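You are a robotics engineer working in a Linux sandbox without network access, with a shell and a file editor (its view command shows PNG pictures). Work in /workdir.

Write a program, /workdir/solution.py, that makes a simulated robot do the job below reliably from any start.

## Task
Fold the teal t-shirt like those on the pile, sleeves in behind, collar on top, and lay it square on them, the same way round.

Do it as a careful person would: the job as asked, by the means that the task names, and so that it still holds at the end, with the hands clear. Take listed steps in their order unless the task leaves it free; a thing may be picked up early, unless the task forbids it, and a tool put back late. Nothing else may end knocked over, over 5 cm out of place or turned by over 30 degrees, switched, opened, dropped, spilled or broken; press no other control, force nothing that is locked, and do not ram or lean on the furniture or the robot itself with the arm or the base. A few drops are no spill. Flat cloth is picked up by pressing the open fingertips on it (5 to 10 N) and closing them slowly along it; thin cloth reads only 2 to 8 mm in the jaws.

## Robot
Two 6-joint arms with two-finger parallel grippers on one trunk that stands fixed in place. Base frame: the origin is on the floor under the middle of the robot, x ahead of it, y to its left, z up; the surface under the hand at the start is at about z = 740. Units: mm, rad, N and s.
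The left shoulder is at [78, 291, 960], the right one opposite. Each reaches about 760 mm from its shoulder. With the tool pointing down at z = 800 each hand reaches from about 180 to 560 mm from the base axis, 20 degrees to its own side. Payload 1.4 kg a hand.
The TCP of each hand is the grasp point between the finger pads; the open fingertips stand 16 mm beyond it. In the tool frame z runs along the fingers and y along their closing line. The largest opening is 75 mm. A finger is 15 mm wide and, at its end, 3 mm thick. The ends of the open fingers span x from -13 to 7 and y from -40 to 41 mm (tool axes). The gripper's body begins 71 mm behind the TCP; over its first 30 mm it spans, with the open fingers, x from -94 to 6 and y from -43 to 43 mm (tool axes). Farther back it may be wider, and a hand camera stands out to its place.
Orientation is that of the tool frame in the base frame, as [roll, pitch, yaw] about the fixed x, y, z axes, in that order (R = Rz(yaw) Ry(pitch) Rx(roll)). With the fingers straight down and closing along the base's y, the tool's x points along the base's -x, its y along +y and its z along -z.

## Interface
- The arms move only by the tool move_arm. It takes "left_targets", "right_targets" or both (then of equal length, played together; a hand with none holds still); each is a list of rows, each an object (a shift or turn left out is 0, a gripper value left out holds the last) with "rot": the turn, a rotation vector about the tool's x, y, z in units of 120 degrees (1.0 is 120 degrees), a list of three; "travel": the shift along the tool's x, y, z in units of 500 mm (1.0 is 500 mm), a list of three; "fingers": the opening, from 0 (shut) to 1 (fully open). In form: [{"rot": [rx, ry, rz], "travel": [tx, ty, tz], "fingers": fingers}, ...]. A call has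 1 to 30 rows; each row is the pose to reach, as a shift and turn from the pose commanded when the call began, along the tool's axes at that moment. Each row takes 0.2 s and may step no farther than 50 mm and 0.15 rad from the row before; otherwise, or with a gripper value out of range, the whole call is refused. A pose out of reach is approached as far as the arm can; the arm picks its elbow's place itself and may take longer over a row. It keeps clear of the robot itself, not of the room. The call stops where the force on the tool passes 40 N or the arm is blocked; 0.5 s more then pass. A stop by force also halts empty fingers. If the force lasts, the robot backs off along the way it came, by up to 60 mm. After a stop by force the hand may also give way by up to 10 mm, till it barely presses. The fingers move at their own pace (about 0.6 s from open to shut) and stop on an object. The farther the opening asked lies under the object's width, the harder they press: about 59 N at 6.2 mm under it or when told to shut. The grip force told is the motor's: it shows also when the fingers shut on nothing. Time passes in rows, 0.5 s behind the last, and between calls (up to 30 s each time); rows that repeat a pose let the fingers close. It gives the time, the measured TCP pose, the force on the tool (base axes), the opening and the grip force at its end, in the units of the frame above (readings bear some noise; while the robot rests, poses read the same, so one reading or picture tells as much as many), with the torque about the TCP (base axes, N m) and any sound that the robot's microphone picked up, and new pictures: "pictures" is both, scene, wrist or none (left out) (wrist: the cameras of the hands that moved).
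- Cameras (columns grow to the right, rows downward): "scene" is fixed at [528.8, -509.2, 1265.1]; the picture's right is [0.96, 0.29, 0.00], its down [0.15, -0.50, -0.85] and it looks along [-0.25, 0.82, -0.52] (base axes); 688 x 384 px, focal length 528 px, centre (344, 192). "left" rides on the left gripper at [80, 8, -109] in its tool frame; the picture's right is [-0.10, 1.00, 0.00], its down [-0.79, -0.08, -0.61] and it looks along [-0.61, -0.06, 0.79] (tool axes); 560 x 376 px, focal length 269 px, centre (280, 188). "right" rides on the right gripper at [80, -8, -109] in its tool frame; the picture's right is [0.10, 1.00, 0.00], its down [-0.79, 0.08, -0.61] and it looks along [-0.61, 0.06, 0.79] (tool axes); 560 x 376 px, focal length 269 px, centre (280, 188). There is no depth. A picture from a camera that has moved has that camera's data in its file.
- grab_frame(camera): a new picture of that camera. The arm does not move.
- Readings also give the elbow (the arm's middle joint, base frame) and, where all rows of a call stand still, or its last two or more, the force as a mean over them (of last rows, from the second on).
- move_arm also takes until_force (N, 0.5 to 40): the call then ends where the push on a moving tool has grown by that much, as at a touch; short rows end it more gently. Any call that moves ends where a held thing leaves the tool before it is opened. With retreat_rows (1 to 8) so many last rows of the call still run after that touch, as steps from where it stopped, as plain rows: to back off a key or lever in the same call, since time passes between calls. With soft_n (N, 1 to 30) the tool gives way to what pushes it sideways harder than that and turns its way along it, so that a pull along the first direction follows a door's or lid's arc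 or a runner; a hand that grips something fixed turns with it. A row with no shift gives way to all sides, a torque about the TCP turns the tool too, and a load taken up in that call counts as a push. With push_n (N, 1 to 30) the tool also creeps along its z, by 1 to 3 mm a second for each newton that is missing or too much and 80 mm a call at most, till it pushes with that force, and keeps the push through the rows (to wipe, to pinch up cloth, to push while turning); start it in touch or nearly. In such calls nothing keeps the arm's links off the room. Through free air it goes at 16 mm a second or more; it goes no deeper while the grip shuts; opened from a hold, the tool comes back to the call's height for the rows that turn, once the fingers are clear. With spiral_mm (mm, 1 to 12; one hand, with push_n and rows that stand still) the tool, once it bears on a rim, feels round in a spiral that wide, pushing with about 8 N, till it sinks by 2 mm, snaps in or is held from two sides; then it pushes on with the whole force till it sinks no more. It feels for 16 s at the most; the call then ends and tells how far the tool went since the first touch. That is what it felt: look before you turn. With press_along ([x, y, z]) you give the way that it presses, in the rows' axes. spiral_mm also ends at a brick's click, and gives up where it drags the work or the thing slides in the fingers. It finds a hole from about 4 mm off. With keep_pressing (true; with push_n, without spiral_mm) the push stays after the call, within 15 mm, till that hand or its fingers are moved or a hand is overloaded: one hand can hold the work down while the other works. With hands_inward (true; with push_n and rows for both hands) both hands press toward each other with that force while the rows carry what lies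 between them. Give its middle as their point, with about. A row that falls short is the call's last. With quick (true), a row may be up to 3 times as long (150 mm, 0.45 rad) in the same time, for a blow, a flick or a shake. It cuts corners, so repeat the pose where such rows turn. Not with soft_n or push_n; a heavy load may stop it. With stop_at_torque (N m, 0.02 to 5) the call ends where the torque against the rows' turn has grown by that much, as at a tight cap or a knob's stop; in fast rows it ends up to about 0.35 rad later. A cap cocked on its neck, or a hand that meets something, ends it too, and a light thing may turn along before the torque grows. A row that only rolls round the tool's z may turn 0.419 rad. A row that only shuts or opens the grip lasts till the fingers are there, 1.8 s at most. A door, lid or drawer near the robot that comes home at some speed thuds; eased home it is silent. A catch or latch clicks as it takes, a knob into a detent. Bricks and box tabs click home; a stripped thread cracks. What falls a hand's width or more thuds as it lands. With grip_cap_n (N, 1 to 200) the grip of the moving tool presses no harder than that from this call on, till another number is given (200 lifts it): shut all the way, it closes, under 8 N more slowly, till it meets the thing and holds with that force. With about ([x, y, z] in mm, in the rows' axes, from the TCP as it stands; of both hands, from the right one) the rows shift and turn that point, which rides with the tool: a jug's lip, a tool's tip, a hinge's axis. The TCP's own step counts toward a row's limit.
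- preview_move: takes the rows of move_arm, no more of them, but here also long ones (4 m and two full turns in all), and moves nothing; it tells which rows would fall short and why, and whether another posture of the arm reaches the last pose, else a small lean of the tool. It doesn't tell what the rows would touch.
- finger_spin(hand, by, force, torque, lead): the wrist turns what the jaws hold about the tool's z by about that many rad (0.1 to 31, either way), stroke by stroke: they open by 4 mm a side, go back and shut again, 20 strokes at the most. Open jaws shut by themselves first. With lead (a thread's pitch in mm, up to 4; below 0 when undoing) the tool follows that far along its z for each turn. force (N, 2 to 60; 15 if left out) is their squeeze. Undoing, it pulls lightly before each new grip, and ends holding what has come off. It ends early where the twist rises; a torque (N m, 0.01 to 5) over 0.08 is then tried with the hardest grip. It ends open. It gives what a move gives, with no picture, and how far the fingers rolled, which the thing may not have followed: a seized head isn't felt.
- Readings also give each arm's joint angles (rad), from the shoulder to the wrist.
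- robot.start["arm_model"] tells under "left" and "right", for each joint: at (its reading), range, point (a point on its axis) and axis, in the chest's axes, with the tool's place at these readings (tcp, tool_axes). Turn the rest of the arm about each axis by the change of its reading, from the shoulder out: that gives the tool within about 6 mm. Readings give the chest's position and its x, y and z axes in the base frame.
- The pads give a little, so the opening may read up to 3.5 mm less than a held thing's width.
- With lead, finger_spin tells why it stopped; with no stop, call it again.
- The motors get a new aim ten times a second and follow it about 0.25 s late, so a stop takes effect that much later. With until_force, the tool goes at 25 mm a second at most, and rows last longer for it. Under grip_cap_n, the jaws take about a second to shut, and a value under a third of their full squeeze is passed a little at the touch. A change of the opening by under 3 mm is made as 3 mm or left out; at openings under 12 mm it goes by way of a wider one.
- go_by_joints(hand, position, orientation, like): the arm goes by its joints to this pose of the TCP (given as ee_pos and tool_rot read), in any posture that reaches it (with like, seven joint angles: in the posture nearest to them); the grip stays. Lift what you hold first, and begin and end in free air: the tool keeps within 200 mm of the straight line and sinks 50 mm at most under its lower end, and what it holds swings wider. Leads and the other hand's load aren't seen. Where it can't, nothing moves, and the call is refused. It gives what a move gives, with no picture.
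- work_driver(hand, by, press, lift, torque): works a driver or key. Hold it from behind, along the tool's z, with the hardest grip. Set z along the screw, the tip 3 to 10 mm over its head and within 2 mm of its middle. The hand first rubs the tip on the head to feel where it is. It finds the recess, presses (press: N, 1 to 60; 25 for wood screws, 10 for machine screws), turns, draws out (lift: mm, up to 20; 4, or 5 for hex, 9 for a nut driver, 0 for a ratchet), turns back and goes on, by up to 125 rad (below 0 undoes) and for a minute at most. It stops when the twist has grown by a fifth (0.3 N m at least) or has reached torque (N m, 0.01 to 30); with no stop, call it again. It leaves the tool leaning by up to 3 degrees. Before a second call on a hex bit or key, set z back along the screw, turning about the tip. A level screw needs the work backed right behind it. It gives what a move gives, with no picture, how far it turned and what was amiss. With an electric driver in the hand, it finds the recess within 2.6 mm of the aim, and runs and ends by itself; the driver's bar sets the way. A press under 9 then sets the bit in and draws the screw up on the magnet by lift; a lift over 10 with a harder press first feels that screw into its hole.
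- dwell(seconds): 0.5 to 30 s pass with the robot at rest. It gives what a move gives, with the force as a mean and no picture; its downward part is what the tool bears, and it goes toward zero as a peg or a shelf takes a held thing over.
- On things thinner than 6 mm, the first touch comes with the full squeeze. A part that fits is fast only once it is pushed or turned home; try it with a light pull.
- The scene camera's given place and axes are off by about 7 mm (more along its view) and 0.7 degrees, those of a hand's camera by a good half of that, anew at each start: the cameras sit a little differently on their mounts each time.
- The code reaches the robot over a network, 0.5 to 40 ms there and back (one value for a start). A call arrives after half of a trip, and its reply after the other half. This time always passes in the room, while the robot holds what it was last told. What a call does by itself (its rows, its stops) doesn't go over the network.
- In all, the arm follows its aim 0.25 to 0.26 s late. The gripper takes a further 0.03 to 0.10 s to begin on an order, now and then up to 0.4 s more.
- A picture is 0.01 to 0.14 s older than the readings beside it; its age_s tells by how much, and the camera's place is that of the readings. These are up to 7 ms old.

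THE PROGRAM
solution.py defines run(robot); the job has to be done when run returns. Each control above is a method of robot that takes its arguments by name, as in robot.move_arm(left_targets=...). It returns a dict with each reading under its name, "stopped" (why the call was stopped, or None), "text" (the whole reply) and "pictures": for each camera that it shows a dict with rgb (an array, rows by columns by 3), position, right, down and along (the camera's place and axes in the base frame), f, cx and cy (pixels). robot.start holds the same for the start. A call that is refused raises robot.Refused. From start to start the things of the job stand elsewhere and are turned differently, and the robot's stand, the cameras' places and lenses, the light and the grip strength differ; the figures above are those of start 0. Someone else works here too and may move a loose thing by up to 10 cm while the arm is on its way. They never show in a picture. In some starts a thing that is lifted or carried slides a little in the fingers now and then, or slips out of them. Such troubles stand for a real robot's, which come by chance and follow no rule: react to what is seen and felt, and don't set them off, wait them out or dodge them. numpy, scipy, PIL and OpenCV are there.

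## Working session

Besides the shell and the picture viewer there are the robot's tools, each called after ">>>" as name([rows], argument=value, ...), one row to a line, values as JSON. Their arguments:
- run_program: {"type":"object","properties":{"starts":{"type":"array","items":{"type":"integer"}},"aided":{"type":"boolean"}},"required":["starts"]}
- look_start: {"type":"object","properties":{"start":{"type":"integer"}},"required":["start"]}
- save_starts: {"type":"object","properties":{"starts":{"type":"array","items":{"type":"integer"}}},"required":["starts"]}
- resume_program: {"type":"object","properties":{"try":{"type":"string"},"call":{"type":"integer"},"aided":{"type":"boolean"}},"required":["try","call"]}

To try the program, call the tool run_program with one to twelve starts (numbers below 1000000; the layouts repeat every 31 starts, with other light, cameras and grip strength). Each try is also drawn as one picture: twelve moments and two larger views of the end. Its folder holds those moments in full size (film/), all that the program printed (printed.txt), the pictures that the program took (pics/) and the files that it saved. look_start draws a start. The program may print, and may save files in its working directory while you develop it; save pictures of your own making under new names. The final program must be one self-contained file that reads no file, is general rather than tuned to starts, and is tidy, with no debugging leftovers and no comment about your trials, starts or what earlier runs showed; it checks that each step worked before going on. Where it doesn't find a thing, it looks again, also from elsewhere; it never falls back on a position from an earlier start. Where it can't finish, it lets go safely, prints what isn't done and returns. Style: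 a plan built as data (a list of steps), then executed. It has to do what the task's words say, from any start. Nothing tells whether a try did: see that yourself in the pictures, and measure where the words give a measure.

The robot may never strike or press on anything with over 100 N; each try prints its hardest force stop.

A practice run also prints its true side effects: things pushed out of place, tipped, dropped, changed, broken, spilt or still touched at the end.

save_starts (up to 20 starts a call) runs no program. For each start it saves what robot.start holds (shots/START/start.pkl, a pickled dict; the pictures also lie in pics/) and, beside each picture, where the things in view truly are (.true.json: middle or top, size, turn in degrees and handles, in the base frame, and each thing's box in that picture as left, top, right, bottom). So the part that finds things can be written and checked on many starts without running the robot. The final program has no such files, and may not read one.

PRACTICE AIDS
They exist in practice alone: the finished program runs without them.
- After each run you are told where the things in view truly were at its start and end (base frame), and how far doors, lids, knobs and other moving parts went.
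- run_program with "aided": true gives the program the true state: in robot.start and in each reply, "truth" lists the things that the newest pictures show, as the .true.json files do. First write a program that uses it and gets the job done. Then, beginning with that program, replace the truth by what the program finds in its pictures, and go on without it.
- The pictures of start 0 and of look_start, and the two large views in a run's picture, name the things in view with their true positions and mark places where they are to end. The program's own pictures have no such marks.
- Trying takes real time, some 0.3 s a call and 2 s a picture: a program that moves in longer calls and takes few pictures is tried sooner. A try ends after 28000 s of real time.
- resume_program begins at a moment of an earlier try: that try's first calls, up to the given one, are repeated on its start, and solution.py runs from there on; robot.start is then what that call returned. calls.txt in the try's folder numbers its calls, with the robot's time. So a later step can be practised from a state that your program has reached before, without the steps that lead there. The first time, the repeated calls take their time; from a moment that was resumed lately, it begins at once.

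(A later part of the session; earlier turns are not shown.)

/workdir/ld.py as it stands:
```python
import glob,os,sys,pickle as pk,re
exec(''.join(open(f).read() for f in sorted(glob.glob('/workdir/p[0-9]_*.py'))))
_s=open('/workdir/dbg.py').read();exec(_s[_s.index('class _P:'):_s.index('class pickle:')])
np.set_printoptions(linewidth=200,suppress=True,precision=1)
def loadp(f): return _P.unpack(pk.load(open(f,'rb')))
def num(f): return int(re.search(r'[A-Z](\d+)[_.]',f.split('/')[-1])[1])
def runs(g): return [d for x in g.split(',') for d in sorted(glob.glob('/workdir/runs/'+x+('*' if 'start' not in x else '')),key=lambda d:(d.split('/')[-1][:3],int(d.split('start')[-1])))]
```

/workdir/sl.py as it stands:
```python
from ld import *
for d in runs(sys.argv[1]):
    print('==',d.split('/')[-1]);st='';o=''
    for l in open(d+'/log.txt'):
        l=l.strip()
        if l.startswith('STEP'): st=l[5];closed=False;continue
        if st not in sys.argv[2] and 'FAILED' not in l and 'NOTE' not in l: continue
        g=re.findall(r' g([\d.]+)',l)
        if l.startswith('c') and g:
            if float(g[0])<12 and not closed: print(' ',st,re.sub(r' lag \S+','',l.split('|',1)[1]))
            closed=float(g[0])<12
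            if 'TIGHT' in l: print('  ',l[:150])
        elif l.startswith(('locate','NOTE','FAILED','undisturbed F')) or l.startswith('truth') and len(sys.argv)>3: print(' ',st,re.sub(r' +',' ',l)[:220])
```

```bash
cd /workdir && cat p1_arm.py p2_eye.py
```

```text
"""Fold a t-shirt like those on the pile and lay it square on them.

The shirt lies face up. Each fold is made by pinching the fold line with both hands, lifting it and
laying it down over the hanging flap, which so ends up behind. The right hand then draws the folded
shirt onto the pile, corner first.

Units are mm and degrees. A hand's pose is [x, y, z, yaw, tilt, roll]: the place of its fingertips,
its heading, and how far the fingers lean toward that heading and to the left of it.
On a shirt, u runs from the hem to the collar and v from its middle line to the left.
"""
from collections import namedtuple

import cv2
import numpy as np
from scipy.optimize import least_squares
from scipy.spatial.transform import Rotation

TABLE = 740.0
UP = np.array([0.0, 0.0, 1.0])
HANDS = ('left', 'right')


class Trouble(Exception):
    """A step did not work and can't be put right."""


# ---------------------------------------------------------------- geometry

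def toward(angle):
    return np.array([np.cos(np.radians(angle)), np.sin(np.radians(angle)), 0.0])


def bearing(vector):
    return np.degrees(np.arctan2(vector[1], vector[0]))


def wrap(angle):
    return (angle + 180) % 360 - 180


def turn(rotation_vector):
    return Rotation.from_rotvec(np.radians(rotation_vector)).as_matrix()


def turn_between(start, end):
    return np.degrees(Rotation.from_matrix(end @ start.T).as_rotvec())


class Frame(namedtuple('Frame', 'x y angle')):
    """Axes u and v that lie on the table."""

    def at(self, u, v=0.0, height=0.0):
        return np.array([self.x, self.y, TABLE + height]) + u * toward(self.angle) + v * toward(self.angle + 90)

    def axes(self):
        return np.array([toward(self.angle)[:2], toward(self.angle + 90)[:2]])

    def to_world(self, points):
        return np.asarray(points) @ self.axes() + [self.x, self.y]

    def to_local(self, points):
        return (np.asarray(points)[..., :2] - [self.x, self.y]) @ self.axes().T


# ---------------------------------------------------------------- the arms' build

ARM_BASE = {'left': np.array([60.0, 300.0, 960.0]), 'right': np.array([60.0, -300.0, 960.0])}
UPPER_ARM, FOREARM, ELBOW_KINK, WRIST_LINK = 264.0, 252.2, 0.24, 74.0
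FINGERTIP = np.array([-3.0, 0.0, 16.0])
WRIST = np.array([-44.0, 0.0, -166.4])
CAMERA = np.array([80.0, 0.0, -109.0])
FINGERS_DOWN = np.diag([-1.0, 1.0, -1.0])
# Balls that cover an arm: link (tool, wrist, forearm, upper arm), centre in the link's axes, radius.
BALLS = np.array([
    [0, -4, 37, 1, 22], [0, -4, -37, 1, 22], [0, -81, 52, -60, 26], [0, -81, -52, -60, 26],
    [0, -1, 59, -54, 19], [0, -1, -59, -54, 19], [0, -43, 0, -155, 43], [0, 90, 0, -121, 21],
    [1, -3, 0, -9, 46], [1, -66, 0, -4, 49], [1, -2, 0, -69, 61],
    [2, -8, 0, 221, 55], [2, -24, 0, 163, 46], [2, -51, 0, 25, 93], [3, 3, 0, 172, 55]], float)
HAND_BALLS = 11
CLEARANCE = 15.0


def pose_at(point, yaw, tilt=0.0, roll=0.0):
    return np.r_[point, yaw, tilt, roll].astype(float)


def raised(poses, height):
    return {hand: pose + np.r_[height * UP, 0, 0, 0] for hand, pose in poses.items()}


def apart(poses, distance):
    """The poses shifted each to its hand's own side."""
    return {hand: pose + [0, np.sign(ARM_BASE[hand][1]) * distance, 0, 0, 0, 0] for hand, pose in poses.items()}


def tool_of(pose):
    """The TCP and the tool's axes for a pose."""
    axes = Rotation.from_euler('ZXY', [pose[3], pose[5], -pose[4]], degrees=True).as_matrix() @ FINGERS_DOWN
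    return pose[:3] - axes @ FINGERTIP, axes


def pose_of(tcp, axes):
    yaw, roll, pitch = Rotation.from_matrix(axes @ FINGERS_DOWN).as_euler('ZXY', degrees=True)
    return pose_at(tcp + axes @ FINGERTIP, yaw, -pitch, roll)


class Posture:
    """How an arm stands when its tool is at a given place."""

    def __init__(self, hand, tcp, axes):
        wrist, base = tcp + axes @ WRIST, ARM_BASE[hand]
        out = toward(bearing(wrist - base))
        across = np.array([-out[1], out[0], 0.0])

        def link(origin, lean):
            sin, cos = np.sin(lean), np.cos(lean)
            return np.array([out * cos - UP * sin, across, out * sin + UP * cos, origin]).T

        pitch = np.arctan2(axes[:, 2] @ out, axes[2, 2]) % (2 * np.pi)
        last = link(wrist, pitch)
        shoulder, knuckle = base + 20 * out, wrist - WRIST_LINK * last[:, 2]
        span = knuckle - shoulder
        length = np.linalg.norm(span)
        bend = np.arccos(np.clip((length ** 2 - UPPER_ARM ** 2 - FOREARM ** 2) / (2 * UPPER_ARM * FOREARM), -1, 1))
        lean = np.arctan2(span @ out, span[2]) - np.arctan2(FOREARM * np.sin(bend), UPPER_ARM + FOREARM * np.cos(bend))
        upper = link(shoulder, lean)
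        elbow = shoulder + UPPER_ARM * upper[:, 2]
        spin = np.arctan2(np.linalg.det([last[:, 0], axes[:, 0], axes[:, 2]]), last[:, 0] @ axes[:, 0])
        self.links = np.array([np.c_[axes, tcp], last, link(elbow, lean + bend), upper])
        self.joints = [(UP, base), (across, shoulder), (across, elbow), (across, knuckle),
                       (last[:, 0], wrist), (axes[:, 2], wrist)]
        self.slack = min(UPPER_ARM + FOREARM - length, 200 * min(
            lean + 1.5, 3.05 - bend - ELBOW_KINK, 1.536 - abs(pitch - lean - bend - ELBOW_KINK),
            1.53 - abs(np.arcsin(axes[:, 2] @ across)), 2.06 - abs(spin)))

    def balls(self):
        return np.einsum('kij,kj->ki', self.links[BALLS[:, 0].astype(int)], np.c_[BALLS[:, 1:4], np.ones(len(BALLS))])


def clearances(poses):
    """Room left to the joints' ends, the trunk, the table and the other arm."""
    room, balls, radius = [], [], BALLS[:, 4]
    for hand, pose in poses.items():
        posture = Posture(hand, *tool_of(pose))
        balls.append(posture.balls())
        x, y, z = balls[-1][:HAND_BALLS].T
        outside = np.c_[x - 154, abs(y) - 427, z - 854]
        beam = np.linalg.norm(np.maximum(outside, 0), axis=1) + np.minimum(outside.max(1), 0)
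        column = np.linalg.norm([x - 44, abs(y) - 300, np.maximum(z - 968, 0)], axis=0) - 63
        room += [posture.slack, (np.minimum(beam, column) - radius[:HAND_BALLS]).min(),
                 (z - radius[:HAND_BALLS])[2:].min() - TABLE + 40]
    if len(balls) == 2:
        room.append((np.linalg.norm(balls[0][:, None] - balls[1], axis=-1) - radius - radius[:, None]).min() + 11)
    return np.array(room)


def make_room(poses, others, shift=False, guess=None, level=False):
    """The nearest poses that leave room, and the change made.

    The hands are turned; with shift they are also moved, and with level they keep their roll."""
    hands = list(poses)
    wanted = np.array([poses[hand] for hand in hands])
    first = 0 if shift else 3
    weights = np.tile([0.03, 0.03, 0.03, 0.2, 0.1, 3.0 if level else 0.15][first:], len(hands))

    def changed(change):
        return dict(zip(hands, wanted + np.pad(change.reshape(len(hands), -1), ((0, 0), (first, 0)))))

    def lack(change):
        return np.minimum(clearances({**others, **changed(change)}) - CLEARANCE, 0)

    change = np.zeros(len(weights))
    if lack(change).any():
        offset = 5.0  # keeps the solver's first steps from being tiny
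        change = least_squares(lambda x: np.r_[weights * (x - offset), lack(x - offset)],
                               (change if guess is None else guess) + offset,
                               xtol=1e-3, ftol=1e-3, max_nfev=30).x - offset
    return changed(change), change


# ---------------------------------------------------------------- how far the readings are off

SEAT_SHIFT, SEAT_TURN = 2.6, 0.2


def _swing(axis, pivot, point):
    return np.r_[np.radians(np.cross(axis, point - pivot)), axis]


def _slide(direction):
    return np.r_[direction, 0.0, 0.0, 0.0]


def error_modes(hand, tcp, axes, point, camera=False):
    """Ways in which an arm differs from its readings, each at its usual size.

    A column tells how a point that rides on the tool shifts and turns. The first is the arm's flex
    under its own weight; then come offsets of the joints and the base, slow drifts across the table,
    and the seat of the camera."""
    joints = Posture(hand, tcp, axes).joints
    home = ARM_BASE[hand] + [420.0, 0.0, -170.0]
    home_joints = Posture(hand, home, FINGERS_DOWN).joints

    def flex(index, load):
        axis, pivot = joints[index]
        return _swing(axis, pivot, point) * (np.cross(UP, load - pivot) @ axis) / 300

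    mass = tcp - 100 * axes[:, 2]
    modes = [0.56 * flex(1, joints[2][1]) + 0.33 * flex(2, mass) + 1.08 * flex(3, mass) + 2.34 * flex(4, mass)
             + _swing(np.array([0.0, -0.5, 0.0]), ARM_BASE[hand], point) + _slide([2.0, 0.0, -2.0])]
    modes += [0.35 * flex(3, mass), 0.5 * flex(4, mass)]
    for size, joint, at_home in zip((0.4, 0.4, 0.3, 2.2, 2.0, 2.0), joints, home_joints):
        modes.append(size * (_swing(*joint, point) - _slide(_swing(*at_home, home)[:3])))
    for axis in np.eye(3):
        modes += [3 * _slide(axis), 0.3 * _swing(axis, ARM_BASE[hand], point), 0.3 * _swing(axis, tcp, point)]
        for distance in (tcp - [420.0, 0.0, 950.0]) / 200:
            modes += [0.12 * distance * _swing(axis, tcp, point), 1.2 * distance * _slide(axis)]
    modes += [camera * SEAT_SHIFT * _slide(axis) for axis in axes.T]
    modes += [camera * SEAT_TURN * _swing(axis, point, point) for axis in axes.T]
    return np.array(modes).T


MODES = 42
SCENE_MODES = np.diag([5.0, 5.0, 5.0, 0.45, 0.45, 0.45])
UNKNOWNS = {'left': slice(0, MODES), 'right': slice(MODES, 2 * MODES), 'scene': slice(2 * MODES, 2 * MODES + 6)}


class Calibration:
    """A Gaussian belief about the errors of both arms and of the scene camera."""

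    def __init__(self):
        self.mean = np.zeros(2 * MODES + 6)
        self.precision = np.eye(len(self.mean))
        for flex in (0, MODES):
            self.mean[flex], self.precision[flex, flex] = 1.0, 50.0

    def observe(self, jacobian, values, noise):
        self.precision = self.precision + jacobian.T @ jacobian / noise ** 2
        self.mean = self.mean + np.linalg.solve(self.precision, jacobian.T @ (values - jacobian @ self.mean) / noise ** 2)

    def adjust(self, hand, pose, sign):
        """The true pose for one that is read (sign 1), or the reading for a true one (sign -1)."""
        tcp, axes = tool_of(pose)
        error = sign * error_modes(hand, tcp, axes, tcp) @ self.mean[UNKNOWNS[hand]]
        return pose_of(tcp + error[:3], turn(error[3:]) @ axes)


# ---------------------------------------------------------------- pictures

FLOWER_U, FLOWER_AREA = 323.6, 3950.0
LEAF = np.array([-54.6, -11.0])
FINGER_ENDS = np.array([[5.2, -39.4, 16.0], [5.2, 39.4, 16.0]])


class View:
    """One picture, reduced to the cloth's edges against the wood and to the colours of its print."""

    def __init__(self, name, reply):
        picture = reply['pictures'][name]
        self.name = name
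        self.place = np.array(picture['position'], float)
        self.axes = Rotation.from_matrix(np.array([picture[key] for key in ('right', 'down', 'along')]).T).as_matrix()
        self.focal, self.centre = picture['f'], np.array([picture['cx'], picture['cy']])
        self.modes = SCENE_MODES if name == 'scene' else error_modes(name, *read_tool(reply, name), self.place, True)
        red, green, blue = cv2.GaussianBlur(picture['rgb'].astype('f4'), (0, 0), 1.0).transpose(2, 0, 1)
        self._find_edges(red, green, blue)
        self._find_print(red, green, blue)
        self.fingertips = None
        if name != 'scene' and reply[name + '_finger_gap'] > 74:
            self.fingertips = self._find_fingertips(picture['rgb'], *read_tool(reply, name))

    def _rays(self, pixels):
        return np.c_[(pixels + 0.5 - self.centre) / self.focal, np.ones(len(pixels))]

    def _find_edges(self, red, green, blue):
        cool = (green + blue) / 2 - red
        share = 2 * cool / (red + green + blue + 15)
        teal = (share > 0.2) & (green > 0.8 * blue) & (blue > 0.7 * green)
        wood = (share < -0.14) & (green > 1.08 * blue) & (red > green)
        rims = cv2.findContours((cool > 0).astype('u1'), cv2.RETR_LIST, cv2.CHAIN_APPROX_NONE)[0]
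        pixels = np.vstack([np.zeros((0, 2), int)] + [rim[::3, 0] for rim in rims if len(rim) > 40])
        pixels = pixels[((pixels > 4) & (pixels < np.array(cool.shape[::-1]) - 5)).all(1)]

        def sample(image, at):
            return image[np.rint(at[:, 1]).astype(int), np.rint(at[:, 0]).astype(int)]

        slope = np.stack([sample(part, pixels) for part in np.gradient(cool)[::-1]], 1)
        steep = np.linalg.norm(slope, axis=1) + 1e-6
        inward = slope / steep[:, None]
        good = sample(teal, pixels + 4 * inward) & sample(wood, pixels - 4 * inward) & (steep > 2)
        pixels = pixels - inward * np.clip(sample(cool, pixels) / steep, 0, 1.5)[:, None]
        self.edge_rays = self._rays(pixels[good])
        outward = np.c_[-inward[good], (inward[good] * self.edge_rays[:, :2]).sum(1)]
        self.edge_normals = outward / np.linalg.norm(outward, axis=1)[:, None]

    def _find_print(self, red, green, blue):
        total = red + green + blue + 15
        pink = ((red - green) / total > 0.015) & ((blue - green) / total > -0.02)
        pink = cv2.morphologyEx(pink.astype('u1'), cv2.MORPH_OPEN, np.ones((3, 3)))
        leafy = ((green - blue) / total > 0.045) & ((green - red) / total > -0.012) & (red > 0.95 * blue)
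        grey = np.ptp([red, green, blue], axis=0) < 0.09 * total
        self.prints = []
        for rim in cv2.findContours(pink, cv2.RETR_EXTERNAL, cv2.CHAIN_APPROX_NONE)[0]:
            if len(rim) < 40:
                continue
            bloom = cv2.drawContours(np.zeros_like(pink), [rim], 0, 1, -1)
            light = np.median(green[bloom > 0])
            reach = cv2.distanceTransform(1 - bloom, cv2.DIST_L2, 3) < 0.4 * np.ptp(rim[:, 0], axis=0).max()
            labels = cv2.connectedComponents((leafy & (green > 0.7 * light)).astype('u1'))[1]
            near = labels[reach & (labels > 0)]
            if not len(near):
                continue
            leaf = labels == np.bincount(near).argmax()
            around = cv2.dilate(bloom | leaf, np.ones((9, 9))) > 0
            border = around[[0, -1]].any() or around[:, [0, -1]].any()
            if not border and (around & grey & (green < 0.55 * light)).sum() < 5:
                self.prints.append((self._rays(rim[:, 0]), self._rays(np.argwhere(leaf)[:, ::-1])))

    def _find_fingertips(self, rgb, tcp, axes):
        """Where the open fingers' ends seem to lie in the tool's x and y, or None."""
        seat, into_tool, found = (self.place - tcp) @ axes, axes.T @ self.axes, []
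        for end in FINGER_ENDS:
            ray = (end - seat) @ into_tool
            left, top = np.rint(ray[:2] / ray[2] * self.focal + self.centre).astype(int) - 24
            window = cv2.resize(rgb[top:top + 49, left:left + 49].astype('f4'), None, fx=3, fy=3)
            colour = np.ptp(cv2.GaussianBlur(window, (0, 0), 1.5), axis=2)
            grey = cv2.morphologyEx((colour < 0.55 * np.median(colour[:40])).astype('u1'), cv2.MORPH_OPEN, np.ones((7, 7)))
            count, labels, sizes, _ = cv2.connectedComponentsWithStats(grey)
            if count < 2:
                return None
            rows, columns = np.nonzero(labels == 1 + sizes[1:, cv2.CC_STAT_AREA].argmax())
            apex = (np.array([[columns[rows < rows.min() + 6].mean(), rows.min()]]) - 1) / 3 + [left, top]
            ray = into_tool @ self._rays(apex)[0]
            found.append(seat[:2] + ray[:2] * (end[2] - seat[2]) / ray[2])
        return np.array(found)

    def corrected(self, calibration):
        return self.moved(self.modes @ calibration.mean[UNKNOWNS[self.name]])

    def moved(self, error):
        return self.place + error[:3], turn(error[3:]) @ self.axes

    def flowers(self, calibration, height):
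        """The flowers that show whole, taken to lie at this height: their rays and the frames they stand for."""
        place, axes = self.corrected(calibration)
        found = []
        for rim, leaf in self.prints:
            bloom = cv2.moments(cast(place, rim @ axes.T, TABLE + height)[0].astype('f4'))
            if not 0.6 < bloom['m00'] / FLOWER_AREA < 1.5:
                continue
            middle = np.array([bloom['m10'], bloom['m01']]) / bloom['m00']
            points, depth = cast(place, leaf @ axes.T, TABLE + height)
            leaf = np.average(points, axis=0, weights=depth ** 3)
            if not 0.8 < np.linalg.norm(leaf - middle) / np.linalg.norm(LEAF) < 1.2:
                continue
            rays = (np.c_[[middle, leaf], [TABLE + height] * 2] - place) @ axes
            angle = wrap(bearing(leaf - middle) - bearing(LEAF))
            found.append((rays / rays[:, 2:], Frame(*(middle - FLOWER_U * toward(angle)[:2]), angle)))
        return found


def seat_cameras(calibration, views):
    """Learns how the hands' cameras sit from where they show the fingertips."""
    for hand in HANDS:
        seen = [view.fingertips for view in views if view.name == hand and view.fingertips is not None]
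        if len(seen) < 3:
            continue
        rays = np.repeat(FINGER_ENDS - CAMERA, 2, 0)
        shifts = np.c_[np.tile(np.eye(2), (2, 1)), -rays[range(4), [0, 1, 0, 1]] / rays[:, 2]]
        jacobian = np.zeros((4, len(calibration.mean)))
        jacobian[:, UNKNOWNS[hand]][:, -6:] = np.c_[SEAT_SHIFT * shifts, SEAT_TURN * np.radians(np.cross(rays, shifts))]
        calibration.observe(jacobian, (FINGER_ENDS[:, :2] - np.median(seen, axis=0)).ravel(), 0.8)


def read_tool(reply, hand):
    return np.array(reply[hand + '_ee_pos'], float), Rotation.from_euler('xyz', reply[hand + '_tool_rot']).as_matrix()


def cast(place, rays, level):
    """Where rays from a place meet a level, and their depth there."""
    depth = (level - place[2]) / np.minimum(rays[:, 2], -1e-3)
    return place[:2] + depth[:, None] * rays[:, :2], depth


# ---------------------------------------------------------------- the shirt's shape

BODY_HALF = 166.5
SLEEVE = [(262.6, 166.3), (247.3, 203.5), (335.7, 260.0), (345.7, 250.6), (401.7, 152.4)]
COLLAR = [(436.5, 66.0), (449.6, 53.0), (441.0, 41.0), (435.5, 20.0)]
NECK_U, COLLAR_U, SHOULDER_SLOPE = 434.0, 446.0, 0.403
LEFT, RIGHT = 1, -1

# How the shirt lies: which sides are folded behind, how thick it is, how round its edges are, how
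# high its print lies, and how far its near end and its print may be from where they are expected.
Lay = namedtuple('Lay', 'folded thickness radius print_height end_doubt print_doubt')
FLAT = Lay((), 4.0, 2.0, 4.0, 0.1, 6.0)
ONE_SIDE = {side: Lay((side,), 10.0, 5.0, 9.0, 6.0, 4.0) for side in (LEFT, RIGHT)}
STRIP = Lay((LEFT, RIGHT), 16.0, 8.0, 14.0, 8.0, 3.0)
BUNDLE = Lay((LEFT, RIGHT), 26.0, 11.0, 26.0, 20.0, 3.0)
PILE = Lay((LEFT, RIGHT), 36.0, 8.0, 36.0, 8.0, 3.0)
ON_PILE = Lay((LEFT, RIGHT), 62.0, 11.0, 64.0, 3.0, 2.0)


class Shape:
    """A shirt's outline on the table.

    Its numbers are the frame of the hem's middle and, for the left and the right side, the u of the
    near end and the crease's distance from the middle line at the near end and at the shoulder."""

    def __init__(self, lay, frame, end=0.0, crease=88.0):
        self.lay = lay
        self.numbers = np.r_[frame, end, crease, crease, end, crease, crease].astype(float)
        self.match = 0.0

    def with_numbers(self, numbers):
        shape = Shape(self.lay, self.frame)
        shape.numbers = np.array(numbers)
        return shape

    def moved_to(self, frame):
        return self.with_numbers(np.r_[frame, self.numbers[3:]])

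    @property
    def frame(self):
        return Frame(*self.numbers[:3])

    def side(self, side):
        return self.numbers[3:6] if side == LEFT else self.numbers[6:9]

    def crease(self, side, u):
        end, near, far = self.side(side)
        return near + (far - near) * (u - end) / (428.0 - end)

    def outline(self):
        """Its corners, clockwise from the near left one."""
        halves = []
        for side in (LEFT, RIGHT):
            end, near, far = self.side(side)
            if side in self.lay.folded:
                corners = [(end, near), (COLLAR[0][0] - SHOULDER_SLOPE * (far - COLLAR[0][1]), far)]
            else:
                corners = [(end, BODY_HALF)] + SLEEVE
            halves.append(np.array(corners + COLLAR) * [1, side])
        return self.frame.to_world(np.vstack([halves[0], [(NECK_U, 0.0)], halves[1][::-1]]))

    def marks(self):
        return self.frame.to_world([(FLOWER_U, 0.0), LEAF + (FLOWER_U, 0.0)])

    def doubt(self):
        return np.r_[200.0, 200.0, 30.0, np.tile([self.lay.end_doubt, 20.0, 20.0], 2)]

    def box(self):
        """The frame at the middle of a shirt with both sides folded, along its creases; its length and width."""
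        (left_end, left_near, left_far), (right_end, right_near, right_far) = self.side(LEFT), self.side(RIGHT)
        near = self.frame.at((left_end + right_end) / 2, (left_near - right_near) / 2)
        far = self.frame.at(COLLAR_U, (left_far - right_far) / 2)
        width = (left_near + left_far + right_near + right_far) / 2
        return Frame(*(near + far)[:2] / 2, bearing(far - near)), np.linalg.norm(far - near), width


def edge_points(view, place, axes, lay):
    """A view's edges as points of the outline, allowing for its thickness and roundness."""
    rays, normals = view.edge_rays @ axes.T, view.edge_normals @ axes.T
    level = TABLE + np.where(normals[:, 2] > 0, lay.thickness - lay.radius, lay.radius) + lay.radius * normals[:, 2]
    points, depth = cast(place, rays, level)
    flat = np.linalg.norm(normals[:, :2], axis=1)[:, None]
    return points + normals[:, :2] / flat * lay.radius * (1 - flat), normals[:, :2] / flat, rays, depth


def nearest_edges(points, facing, outline):
    """For each point the nearest edge that faces the same way: its index, the place on it, its normal, the distance."""
    steps = np.roll(outline, -1, 0) - outline
    lengths = np.linalg.norm(steps, axis=1) + 1e-9
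    normals = np.c_[-steps[:, 1], steps[:, 0]] / lengths[:, None]
    offsets = points[:, None] - outline
    along = np.clip((offsets * steps).sum(2) / lengths ** 2, 0, 1)
    distance = np.linalg.norm(offsets - along[..., None] * steps, axis=2) + 1e3 * (facing @ normals.T < 0.6)
    edge, each = distance.argmin(1), np.arange(len(points))
    return edge, along[each, edge], normals[edge], distance[each, edge]


def fit_shape(views, guess, calibration, others=(), doubt=None):
    """Fits a shape, and the cameras' errors with it, to the views. Gives the shape and the new calibration.

    Edges that belong to the other shapes are left out. The shape's match is the share of the edges
    near it that lie on its outline."""
    count, shared = len(guess.numbers), len(calibration.mean)
    own = np.tile([0.7, 0.7, 0.7, 0.15, 0.15, 0.15], len(views))
    start = np.r_[guess.numbers, calibration.mean, 0 * own]
    prior = np.diag(np.r_[guess.doubt() if doubt is None else doubt, np.ones(shared), own] ** -2.0)
    belief = slice(count, count + shared)
    prior[belief, belief] = calibration.precision
    state, lay = start.copy(), guess.lay
    flowers = [view.flowers(calibration, lay.print_height) for view in views]
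    usable = [clear_of(view, calibration, others) for view in views]
    for scale in (30, 20, 12, 8, 5, 3, 3, 2, 2, 2):
        shape = guess.with_numbers(state[:count])
        outline, marks = shape.outline(), shape.marks()
        nudged = [shape.with_numbers(shape.numbers + 0.01 * step) for step in np.eye(count)]
        outline_slope = np.stack([other.outline() - outline for other in nudged], -1) / 0.01
        marks_slope = np.stack([other.marks() - marks for other in nudged], -1) / 0.01
        hessian, gradient, gaps = prior.copy(), prior @ (state - start), []
        for index, view in enumerate(views):
            columns = np.r_[np.arange(shared)[UNKNOWNS[view.name]] + count, count + shared + 6 * index + np.arange(6)]
            modes = np.c_[view.modes, np.eye(6)]
            place, axes = view.moved(modes @ state[columns])
            points, facing, rays, depth = (part[usable[index]] for part in edge_points(view, place, axes, lay))
            edge, along, normals, gap = nearest_edges(points, facing, outline)
            gaps.append(gap)
            misses = ((points - outline[edge]) * normals).sum(1)
            along = along[:, None, None]
            slopes = (1 - along) * outline_slope[edge] + along * np.roll(outline_slope, -1, 0)[edge]
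            noise = np.hypot(1.5 * depth / view.focal * np.linalg.norm(rays, axis=1) / -rays[:, 2], 2 + lay.radius / 2)
            weights = (gap < max(3 * scale, 15)) / (noise ** 2 * (1 + (gap / max(scale, lay.radius / 2)) ** 2))
            for flower, frame in flowers[index]:
                if np.linalg.norm(frame.at(FLOWER_U)[:2] - marks[0]) < 70:
                    flower = np.repeat(flower @ axes.T, 2, 0)
                    seen, far = cast(place, flower, TABLE + lay.print_height)
                    rays, depth = np.r_[rays, flower], np.r_[depth, far]
                    normals, misses = np.r_[normals, np.eye(2), np.eye(2)], np.r_[misses, (seen[::2] - marks).ravel()]
                    slopes = np.r_[slopes, np.repeat(marks_slope, 2, 0)]
                    weights = np.r_[weights, [lay.print_doubt ** -2.0] * 4]
            shifts = np.c_[normals, -(normals * rays[:, :2]).sum(1) / rays[:, 2]]
            by_camera = np.c_[shifts, np.radians(np.cross(depth[:, None] * rays, shifts))]
            jacobian = np.c_[-np.einsum('ni,nik->nk', normals, slopes), by_camera @ modes]
            columns = np.r_[np.arange(count), columns]
            hessian[np.ix_(columns, columns)] += jacobian.T @ (weights[:, None] * jacobian)
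            gradient[columns] += jacobian.T @ (weights * misses)
        state -= np.linalg.solve(hessian, gradient)
    shape, gaps = guess.with_numbers(state[:count]), np.concatenate(gaps)
    shape.match = (gaps < 6 + lay.radius / 2).sum() / ((gaps < 120).sum() + 10)
    learned = Calibration()
    learned.mean, learned.precision = state[belief], np.linalg.inv(np.linalg.inv(hessian)[belief, belief])
    return shape, learned


def clear_of(view, calibration, shapes):
    """Which of a view's edges are near enough to use and belong to none of these shapes."""
    place, axes = view.corrected(calibration)
    rays = view.edge_rays @ axes.T
    clear = rays[:, 2] < -0.3 * np.linalg.norm(rays, axis=1)
    for shape in shapes:
        points, facing = edge_points(view, place, axes, shape.lay)[:2]
        clear &= nearest_edges(points, facing, shape.outline())[3] > 18
    return clear
```

```bash
cd /workdir && python3 tv.py 047 EF 1.6
```

```text
(no output)
```

View /workdir/pics/m.png

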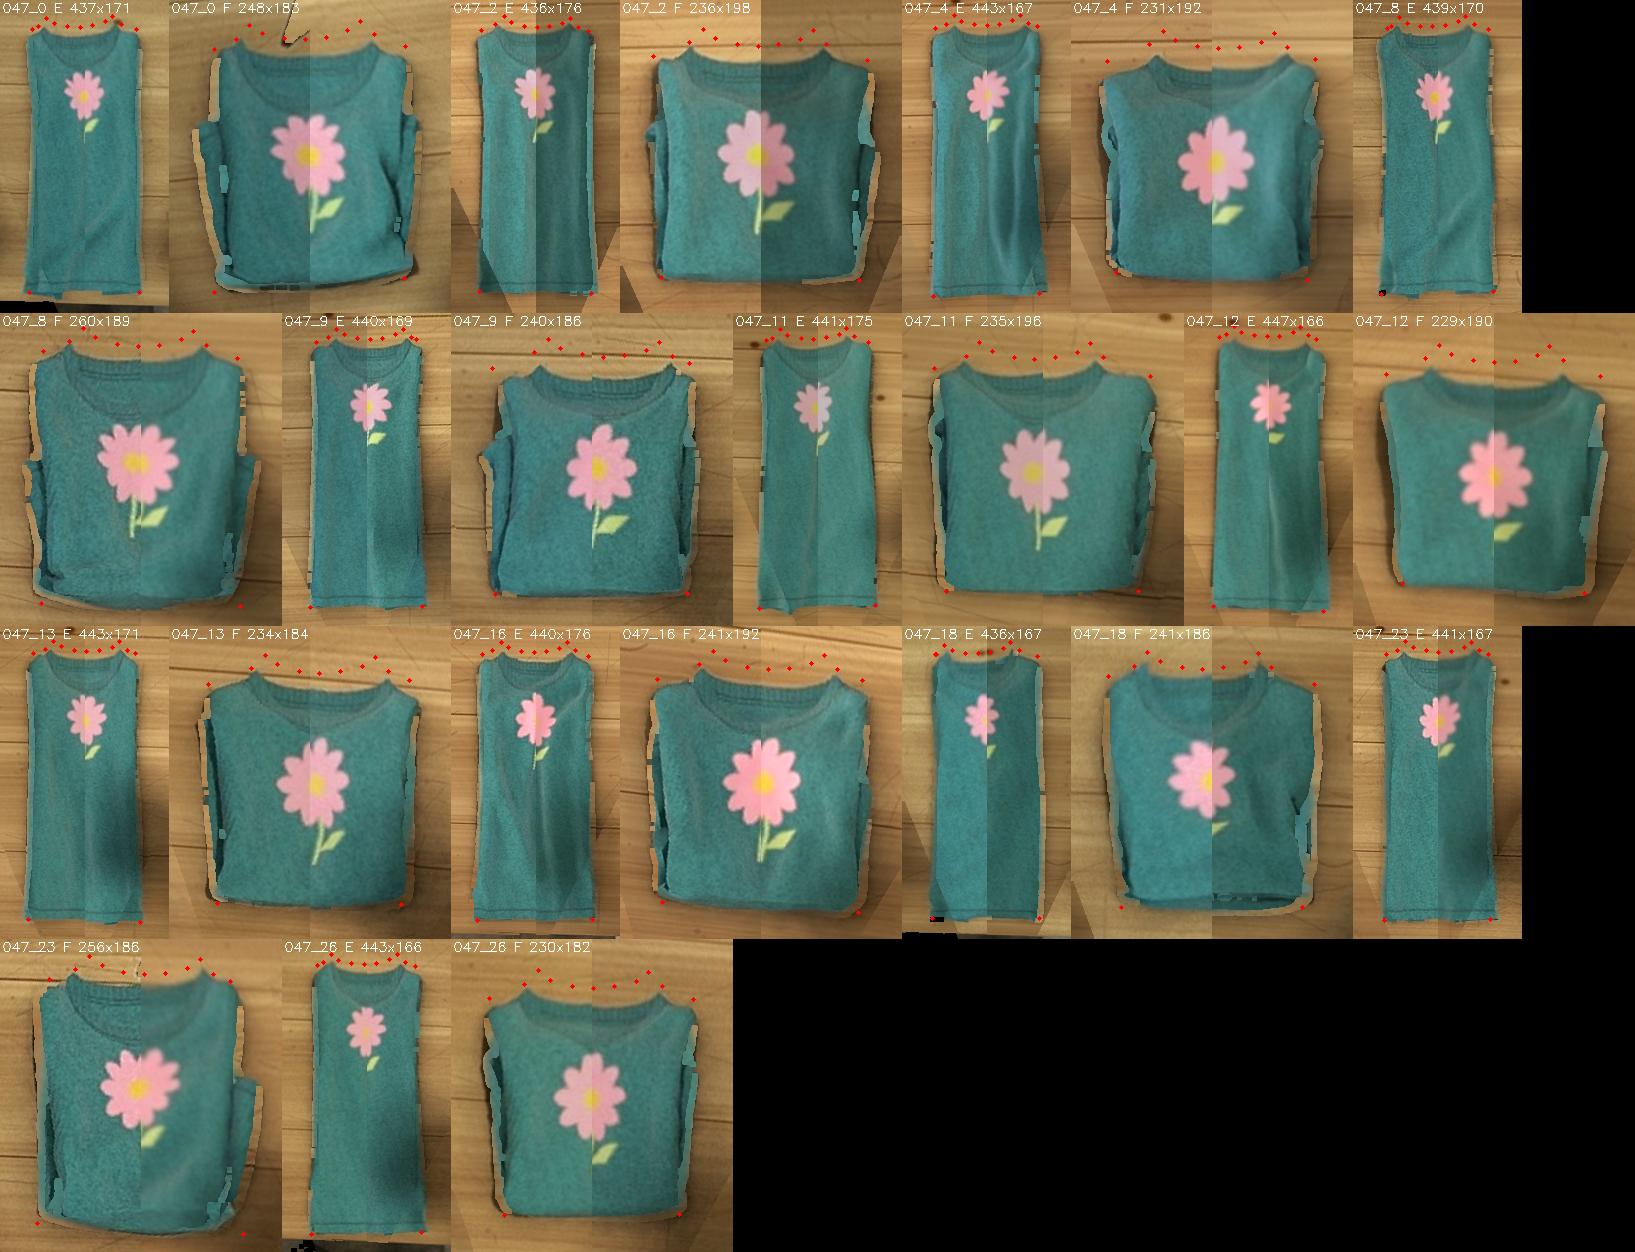

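```bash
cd /workdir && python3 sl.py 047_start0,047_start8,047_start16,047_start18,047_start23 CDEFG | cut -c1-200
```

```text
== 047_start0
  C locate 2 [260.6 -10.7 7.7 -0. 88. 88. -0. 88. 88. ] m0.92
  C locate 3 [230.9 -14.4 8.5 -0. 88. 88. -0. 88. 88. ] m0.98
  D locate 2 [226.8 -12.2 8.2 -0. 88. 88. -0. 88. 88. ] m0.97
  D  r 640,-30,744,13,37,0 F1,-1,6 g3.3 | l 272,-101,745,24,-22,-1 F-0,2,8 g3.9
  D locate 3 [223. -39. 2.6 4.5 88. 88. 5.3 74.7 82. ] m0.94
  E  l 623,53,744,1,36,-1 F-2,1,6 g4.2 | r 246,59,743,0,-17,0 F2,-1,10 g4.2
  E locate 3 [222.1 -23.7 3.1 11.6 94.7 75.9 5.9 81. 90.1] m0.92 box [449.2 -11.7 1.2 437.5 170.9]
  F  l 440,45,747,-89,38,2 F-2,3,10 g1.8 | r 441,-70,746,91,38,-1 F-2,-2,12 g2.4
  F NOTE 41 ["right hand out of reach, approached as far as the arm can: row 1 (row 1: the arm can't take that pose from this posture; short by 0.0 mm and 0.07 rad)"]
  F locate 3 [218.7 -25.1 3.5 31.4 101.6 72.7 19.7 79.6 94.4] m0.89 box [454. -10.4 0.6 421. 174.2]
  F  l 434,48,747,-90,39,1 F-1,2,12 g2.1 | r 436,-68,746,91,38,-0 F-3,-3,11 g3.6
  F NOTE 51 ["right hand out of reach, approached as far as the arm can: row 1 (row 1: the arm can't take that pose from this posture; short by 0.0 mm and 0.052 rad)"]
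  F locate 3 [217.9 -22.2 3.3 40. 101.7 69. 27.4 79.7 95.5] m0.88 box [457.4 -9.6 -0.1 413.1 172.9]
  F  l 431,47,746,-90,40,0 F-3,2,12 g4.8 | r 437,-64,745,90,39,-1 F-3,-2,12 g4.5
  F locate 3 [ 70.8 7.3 -4.4 194.3 96. 87.3 201.5 87.3 96. ] m0.87 box [391.8 -17.5 -6.4 248.3 183.3]
  G undisturbed False 0.38 [-3. 2.3]
  G locate 3 [ 70.9 7.7 -4.5 193.5 96.1 87.9 199.1 86.3 97.4] m0.87 box [391. -17.5 -6.7 249.9 183.9]
  G undisturbed False 0.38 [-2.8 2.4]
  G locate 3 [ 70.6 5.8 -4.2 194.4 96.6 87.6 198. 85.5 98.6] m0.87 box [390.8 -17.4 -6.7 250.1 184.2]
  G undisturbed False 0.36 [-2.8 3.3]
  G locate 3 [ 70.5 6.3 -4.2 194.3 96.6 87.6 197.8 85.9 98. ] m0.88 box [390.7 -17.3 -6.6 250.1 184.1]
  G  r 305,-55,745,-59,-1,14 F-2,-3,11 g6.9
  G locate 6 [ 55. -463. 1.3 206.8 82.3 101. 198.8 103.5 76.7] m0.71 box [ 379.3 -454.7 6.7 244.3 181.8]
== 047_start8
  D locate 2 [201.2 53.9 9.1 -0.1 88. 88. -0. 88. 88. ] m0.97
  D  r 615,44,747,14,42,1 F-6,-4,6 g3.2 | l 244,-29,743,19,-18,-1 F-0,3,13 g4.5
  D locate 3 [225.1 -33.8 3.2 3.6 88. 88. 2.3 73.6 77.4] m0.92
  E  l 622,68,746,2,34,-1 F-2,0,7 g2.9 | r 247,64,741,2,-15,0 F-2,-3,8 g3.4
  E locate 3 [220.9 -8.7 1.7 7.7 93.9 73.1 7.2 84.4 88.2] m0.89 box [447.6 -3.5 0.1 438.7 169.8]
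  F  l 442,52,747,-90,38,2 F-2,2,11 g3.1 | r 436,-62,746,90,38,-1 F-3,-3,11 g4.5
  F NOTE 34 ["left hand out of reach, approached as far as the arm can: row 1 (row 1: the arm can't take that pose from this posture; short by 0.0 mm and 0.087 rad)"]
  F locate 3 [209.6 1.4 0.9 37.8 93.8 63.9 30.7 93.6 93.7] m0.92 box [449.8 -2.2 -1.2 412. 172.5]
  F  l 437,53,746,-91,38,2 F-4,4,10 g4.0 | r 428,-59,746,89,40,-2 F-3,-2,11 g5.4
  F locate 3 [ 71.5 -8.6 2.1 184.9 87.4 91.2 186.6 103.6 95.3] m0.87 box [387.3 -1.9 3.5 260.3 188.8]
  G  r 298,-64,744,-49,-1,14 F-2,-2,10 g5.9
  G locate 6 [ 111.5 -601. 30.4 193. 79.6 109.1 186.8 97.8 100.4] m0.95 box [ 387. -442.3 33.4 256.4 193.5]
== 047_start16
  C locate 2 [ 349. -134.1 25.8 -0.1 88. 88. -0.1 88. 88. ] m0.81
  C locate 3 [ 276.9 -160.6 30.8 -0.1 88. 88. -0.1 88. 88. ] m0.95
  D locate 2 [ 275.6 -160.3 30.8 -0.1 88. 88. -0.1 88. 88. ] m0.95
  D  l 578,107,742,31,21,-1 F-2,-0,8 g4.2 | r 257,-69,743,30,-9,1 F1,1,14 g4.6
  D locate 3 [229.6 62.4 1.3 3.1 86.4 72.6 4.2 88. 88. ] m0.91
  E  r 633,-12,746,3,40,0 F-5,-3,7 g3.4 | l 262,-28,741,4,-14,-1 F0,2,10 g3.4
  E locate 3 [228.3 44.9 1.4 4.6 86.6 82.4 7.1 97.5 86.4] m0.89 box [454.3 46.7 1.8 440.2 176.5]
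  F  l 446,109,745,-88,38,1 F-2,2,10 g1.9 | r 449,-14,747,91,37,-1 F-5,-2,11 g4.6
  F locate 3 [228.6 42.3 1.8 20.6 92.3 83.6 19.6 95.2 88.3] m0.89 box [461.6 47.7 1.7 425.9 179.7]
  F  l 445,110,744,-88,38,1 F-2,2,11 g4.6 | r 450,-12,748,92,39,-1 F-3,-3,12 g4.2
  F locate 3 [ 82.3 18.5 5.6 206.7 93.2 106.2 204.1 95.1 90.4] m0.89 box [406.2 53.5 7.7 240.8 192.4]
  G  r 328,-13,747,-44,-2,13 F-2,-2,10 g8.4
  G locate 6 [ 51.9 -515.2 -7. 213.5 93.2 119.4 211.7 96.8 89.3] m0.93 box [ 379.5 -548.6 -2.8 234. 199.3]
== 047_start18
  C locate 2 [273. -8.3 13.6 -0. 88. 88. -0. 88. 88. ] m0.89
  C locate 3 [231.6 -17.8 15.7 -0. 88. 88. -0.1 88. 88. ] m0.98
  D locate 2 [228.4 -16.2 15.3 -0. 88. 88. -0.1 88. 88. ] m0.97
  D  r 642,18,746,26,39,0 F-7,-4,5 g3.4 | l 284,-99,744,40,-29,-2 F0,2,9 g2.5
  D locate 3 [228.5 -48.1 4.4 12.4 88. 88. 4.3 59.6 84.1] m0.88
  E  l 626,55,745,3,38,-1 F-7,3,6 g3.6 | r 247,47,743,3,-18,-0 F0,-2,10 g3.9
  E locate 3 [227.4 -23. 4.7 14. 91.9 67.6 7.1 79.1 95.4] m0.92 box [455.2 -8. 2. 435.9 167. ]
  F  l 443,47,746,-88,38,1 F-3,2,9 g3.1 | r 449,-65,746,93,38,-1 F-1,-2,10 g3.4
  F locate 3 [226.1 -27.2 5.2 29.8 96. 68.3 26.5 79.7 92.3] m0.86 box [462.3 -7.5 2.5 418.4 168.1]
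  F  l 441,46,747,-87,38,1 F-4,3,12 g3.4 | r 448,-63,746,93,38,-1 F-2,-3,12 g3.9
  F locate 3 [ 72.6 -15.4 2.4 204.6 76.7 90.4 206.2 97.2 106.9] m0.90 box [398.4 -11. 2.9 240.6 185.6]
  G  r 322,-59,747,-50,-2,14 F-1,-4,16 g7.6
  G locate 6 [ 177.3 -157.2 -25.5 213.9 53.1 107.5 210.3 86.8 112. ] m0.86 box [ 470.3 -307.4 -21.9 234.3 179.7]
== 047_start23
  C locate 2 [259.3 -57.2 13.2 -0. 88. 88. -0. 88. 88. ] m0.79
  C locate 3 [234.2 -64.3 15.3 -0. 88. 88. -0.1 88. 88. ] m0.97
  D locate 2 [231.8 -64.9 15.5 -0. 88. 88. -0.1 88. 88. ] m0.95
  D  l 596,115,742,16,22,-0 F-4,1,7 g4.1 | r 235,27,743,15,-23,0 F-1,-3,9 g4.1
  D locate 3 [228.7 61.7 -0.3 3.4 81.3 81.5 4.3 88. 88. ] m0.95
  E  r 631,-15,743,3,36,1 F-3,-2,6 g3.7 | l 258,-31,742,4,-15,-1 F2,-0,10 g3.7
  E locate 3 [227.1 41.5 1.3 4.1 83.8 84. 6.3 86.7 79.5] m0.91 box [452.7 47.2 1.8 440.8 167.1]
  F  l 442,106,746,-88,37,1 F-5,3,12 g1.9 | r 448,-9,746,92,38,-1 F-2,-2,10 g2.2
  F NOTE 41 ["right hand out of reach, approached as far as the arm can: row 1 (row 1: the arm can't take that pose from this posture; short by 0.0 mm and 0.07 rad)"]
  F locate 3 [219.7 51.1 -0.1 23.1 76.1 84.3 34.7 101.4 77.1] m0.90 box [457.1 46.3 2.2 417.4 169.5]
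  F  l 438,104,745,-88,38,2 F-2,2,11 g4.4 | r 443,-10,746,92,38,-2 F-2,-3,10 g3.0
  F NOTE 51 ["right hand out of reach, approached as far as the arm can: row 1 (row 1: the arm can't take that pose from this posture; short by 0.0 mm and 0.07 rad)"]
  F locate 3 [219. 67. -2.3 27.4 69.4 85.6 47.1 113.9 72.4] m0.90 box [460.2 49.6 1.8 409.7 170.6]
  F  l 431,106,745,-88,40,1 F-4,2,14 g4.8 | r 438,-5,745,92,38,-1 F-3,-3,12 g3.7
  F locate 3 [ 82. 46.9 0.4 191.7 94.9 90.7 187.8 103.4 82.3] m0.82 box [399.9 49.3 2.3 256.4 185.7]
  G undisturbed False 0.65 [-23.6 -1. ]
  G locate 3 [ 81.2 44. 0.9 192.6 95.6 89.7 182.9 102. 83.4] m0.84 box [398.1 49. 2.3 258.4 185.3]
  G undisturbed False 0.67 [-23.8 -0.4]
  G locate 3 [ 81.5 42.6 1.2 193.5 96.3 89.4 179.9 102.2 83.7] m0.84 box [397.8 48.9 2.4 259.3 185.8]
  G  r 301,-15,746,-50,-1,12 F-2,-4,13 g4.1
  G locate 6 [ 110.6 -216.9 -26.1 198.8 66.9 121. 182.5 104.2 108.3] m0.74 box [ 393.8 -362.3 -20.5 256.6 200.2]
```

```bash
cd /workdir && cat crop.py; ls runs/047_start9 | tr '\n' ' '; python3 tv.py 047 G 1.3
```

```text
import sys
from PIL import Image,ImageDraw
def crop(items,cols,W=620):
    ims=[]
    for f,box in items:
        i=Image.open(f).convert('RGB').crop(box);i=i.resize((W,int(W*i.height/i.width)),Image.BICUBIC);ImageDraw.Draw(i).text((3,3),f[5:],fill=(255,255,0));ims.append(i)
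    h=max(i.height for i in ims);o=Image.new('RGB',(W*cols,h*((len(ims)+cols-1)//cols)))
    for k,i in enumerate(ims): o.paste(i,(k%cols*W,k//cols*h))
    o.save('/workdir/pics/m.png')
A0_left.jpg A0_right.jpg A0_scene.jpg A1_left.jpg A1_right.jpg A1_scene.jpg A2_left.jpg A2_right.jpg A2_scene.jpg B0_right.jpg B0_scene.jpg B1_right.jpg B1_scene.jpg B2_right.jpg B2_scene.jpg D0_left.jpg D0_right.jpg D1_left.jpg D1_right.jpg D1_scene.jpg D2_left.jpg D2_right.jpg D2_scene.jpg D3_left.jpg D3_right.jpg D3_scene.jpg D4_left.jpg D4_right.jpg D4_scene.jpg E0_left.jpg E0_right.jpg E1_left.jpg E1_right.jpg E1_scene.jpg E2_left.jpg E2_right.jpg E2_scene.jpg E3_left.jpg E3_right.jpg E3_scene.jpg E4_left.jpg E4_right.jpg E4_scene.jpg F0_left.jpg F0_right.jpg F1_left.jpg F1_right.jpg F1_scene.jpg F2_left.jpg F2_right.jpg F2_scene.jpg F3_left.jpg F3_right.jpg F3_scene.jpg F4_left.jpg F4_right.jpg F4_scene.jpg F5_left.jpg F5_right.jpg F5_scene.jpg G0_right.jpg G10_right.jpg G10_scene.jpg G1_right.jpg G1_scene.jpg G2_right.jpg G2_scene.jpg G3_right.jpg G3_scene.jpg G4_right.jpg G4_scene.jpg G5_right.jpg G5_scene.jpg G6_right.jpg G6_scene.jpg G7_right.jpg G7_scene.jpg G8_right.jpg G8_scene.jpg G9_right.jpg G9_scene.jpg S0_left.jpg S0_right.jpg S0_scene.jpg calls.txt film film.png fit_A1.pkl fit_A2.pkl fit_B0.pkl fit_B2.pkl fit_D0.pkl fit_D4.pkl fit_E4.pkl fit_F5.pkl fit_G10.pkl log.txt pics printed.txt solution.py stateA.pkl stateB.pkl stateC.pkl stateD.pkl stateE.pkl stateF.pkl stateG.pkl 
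```

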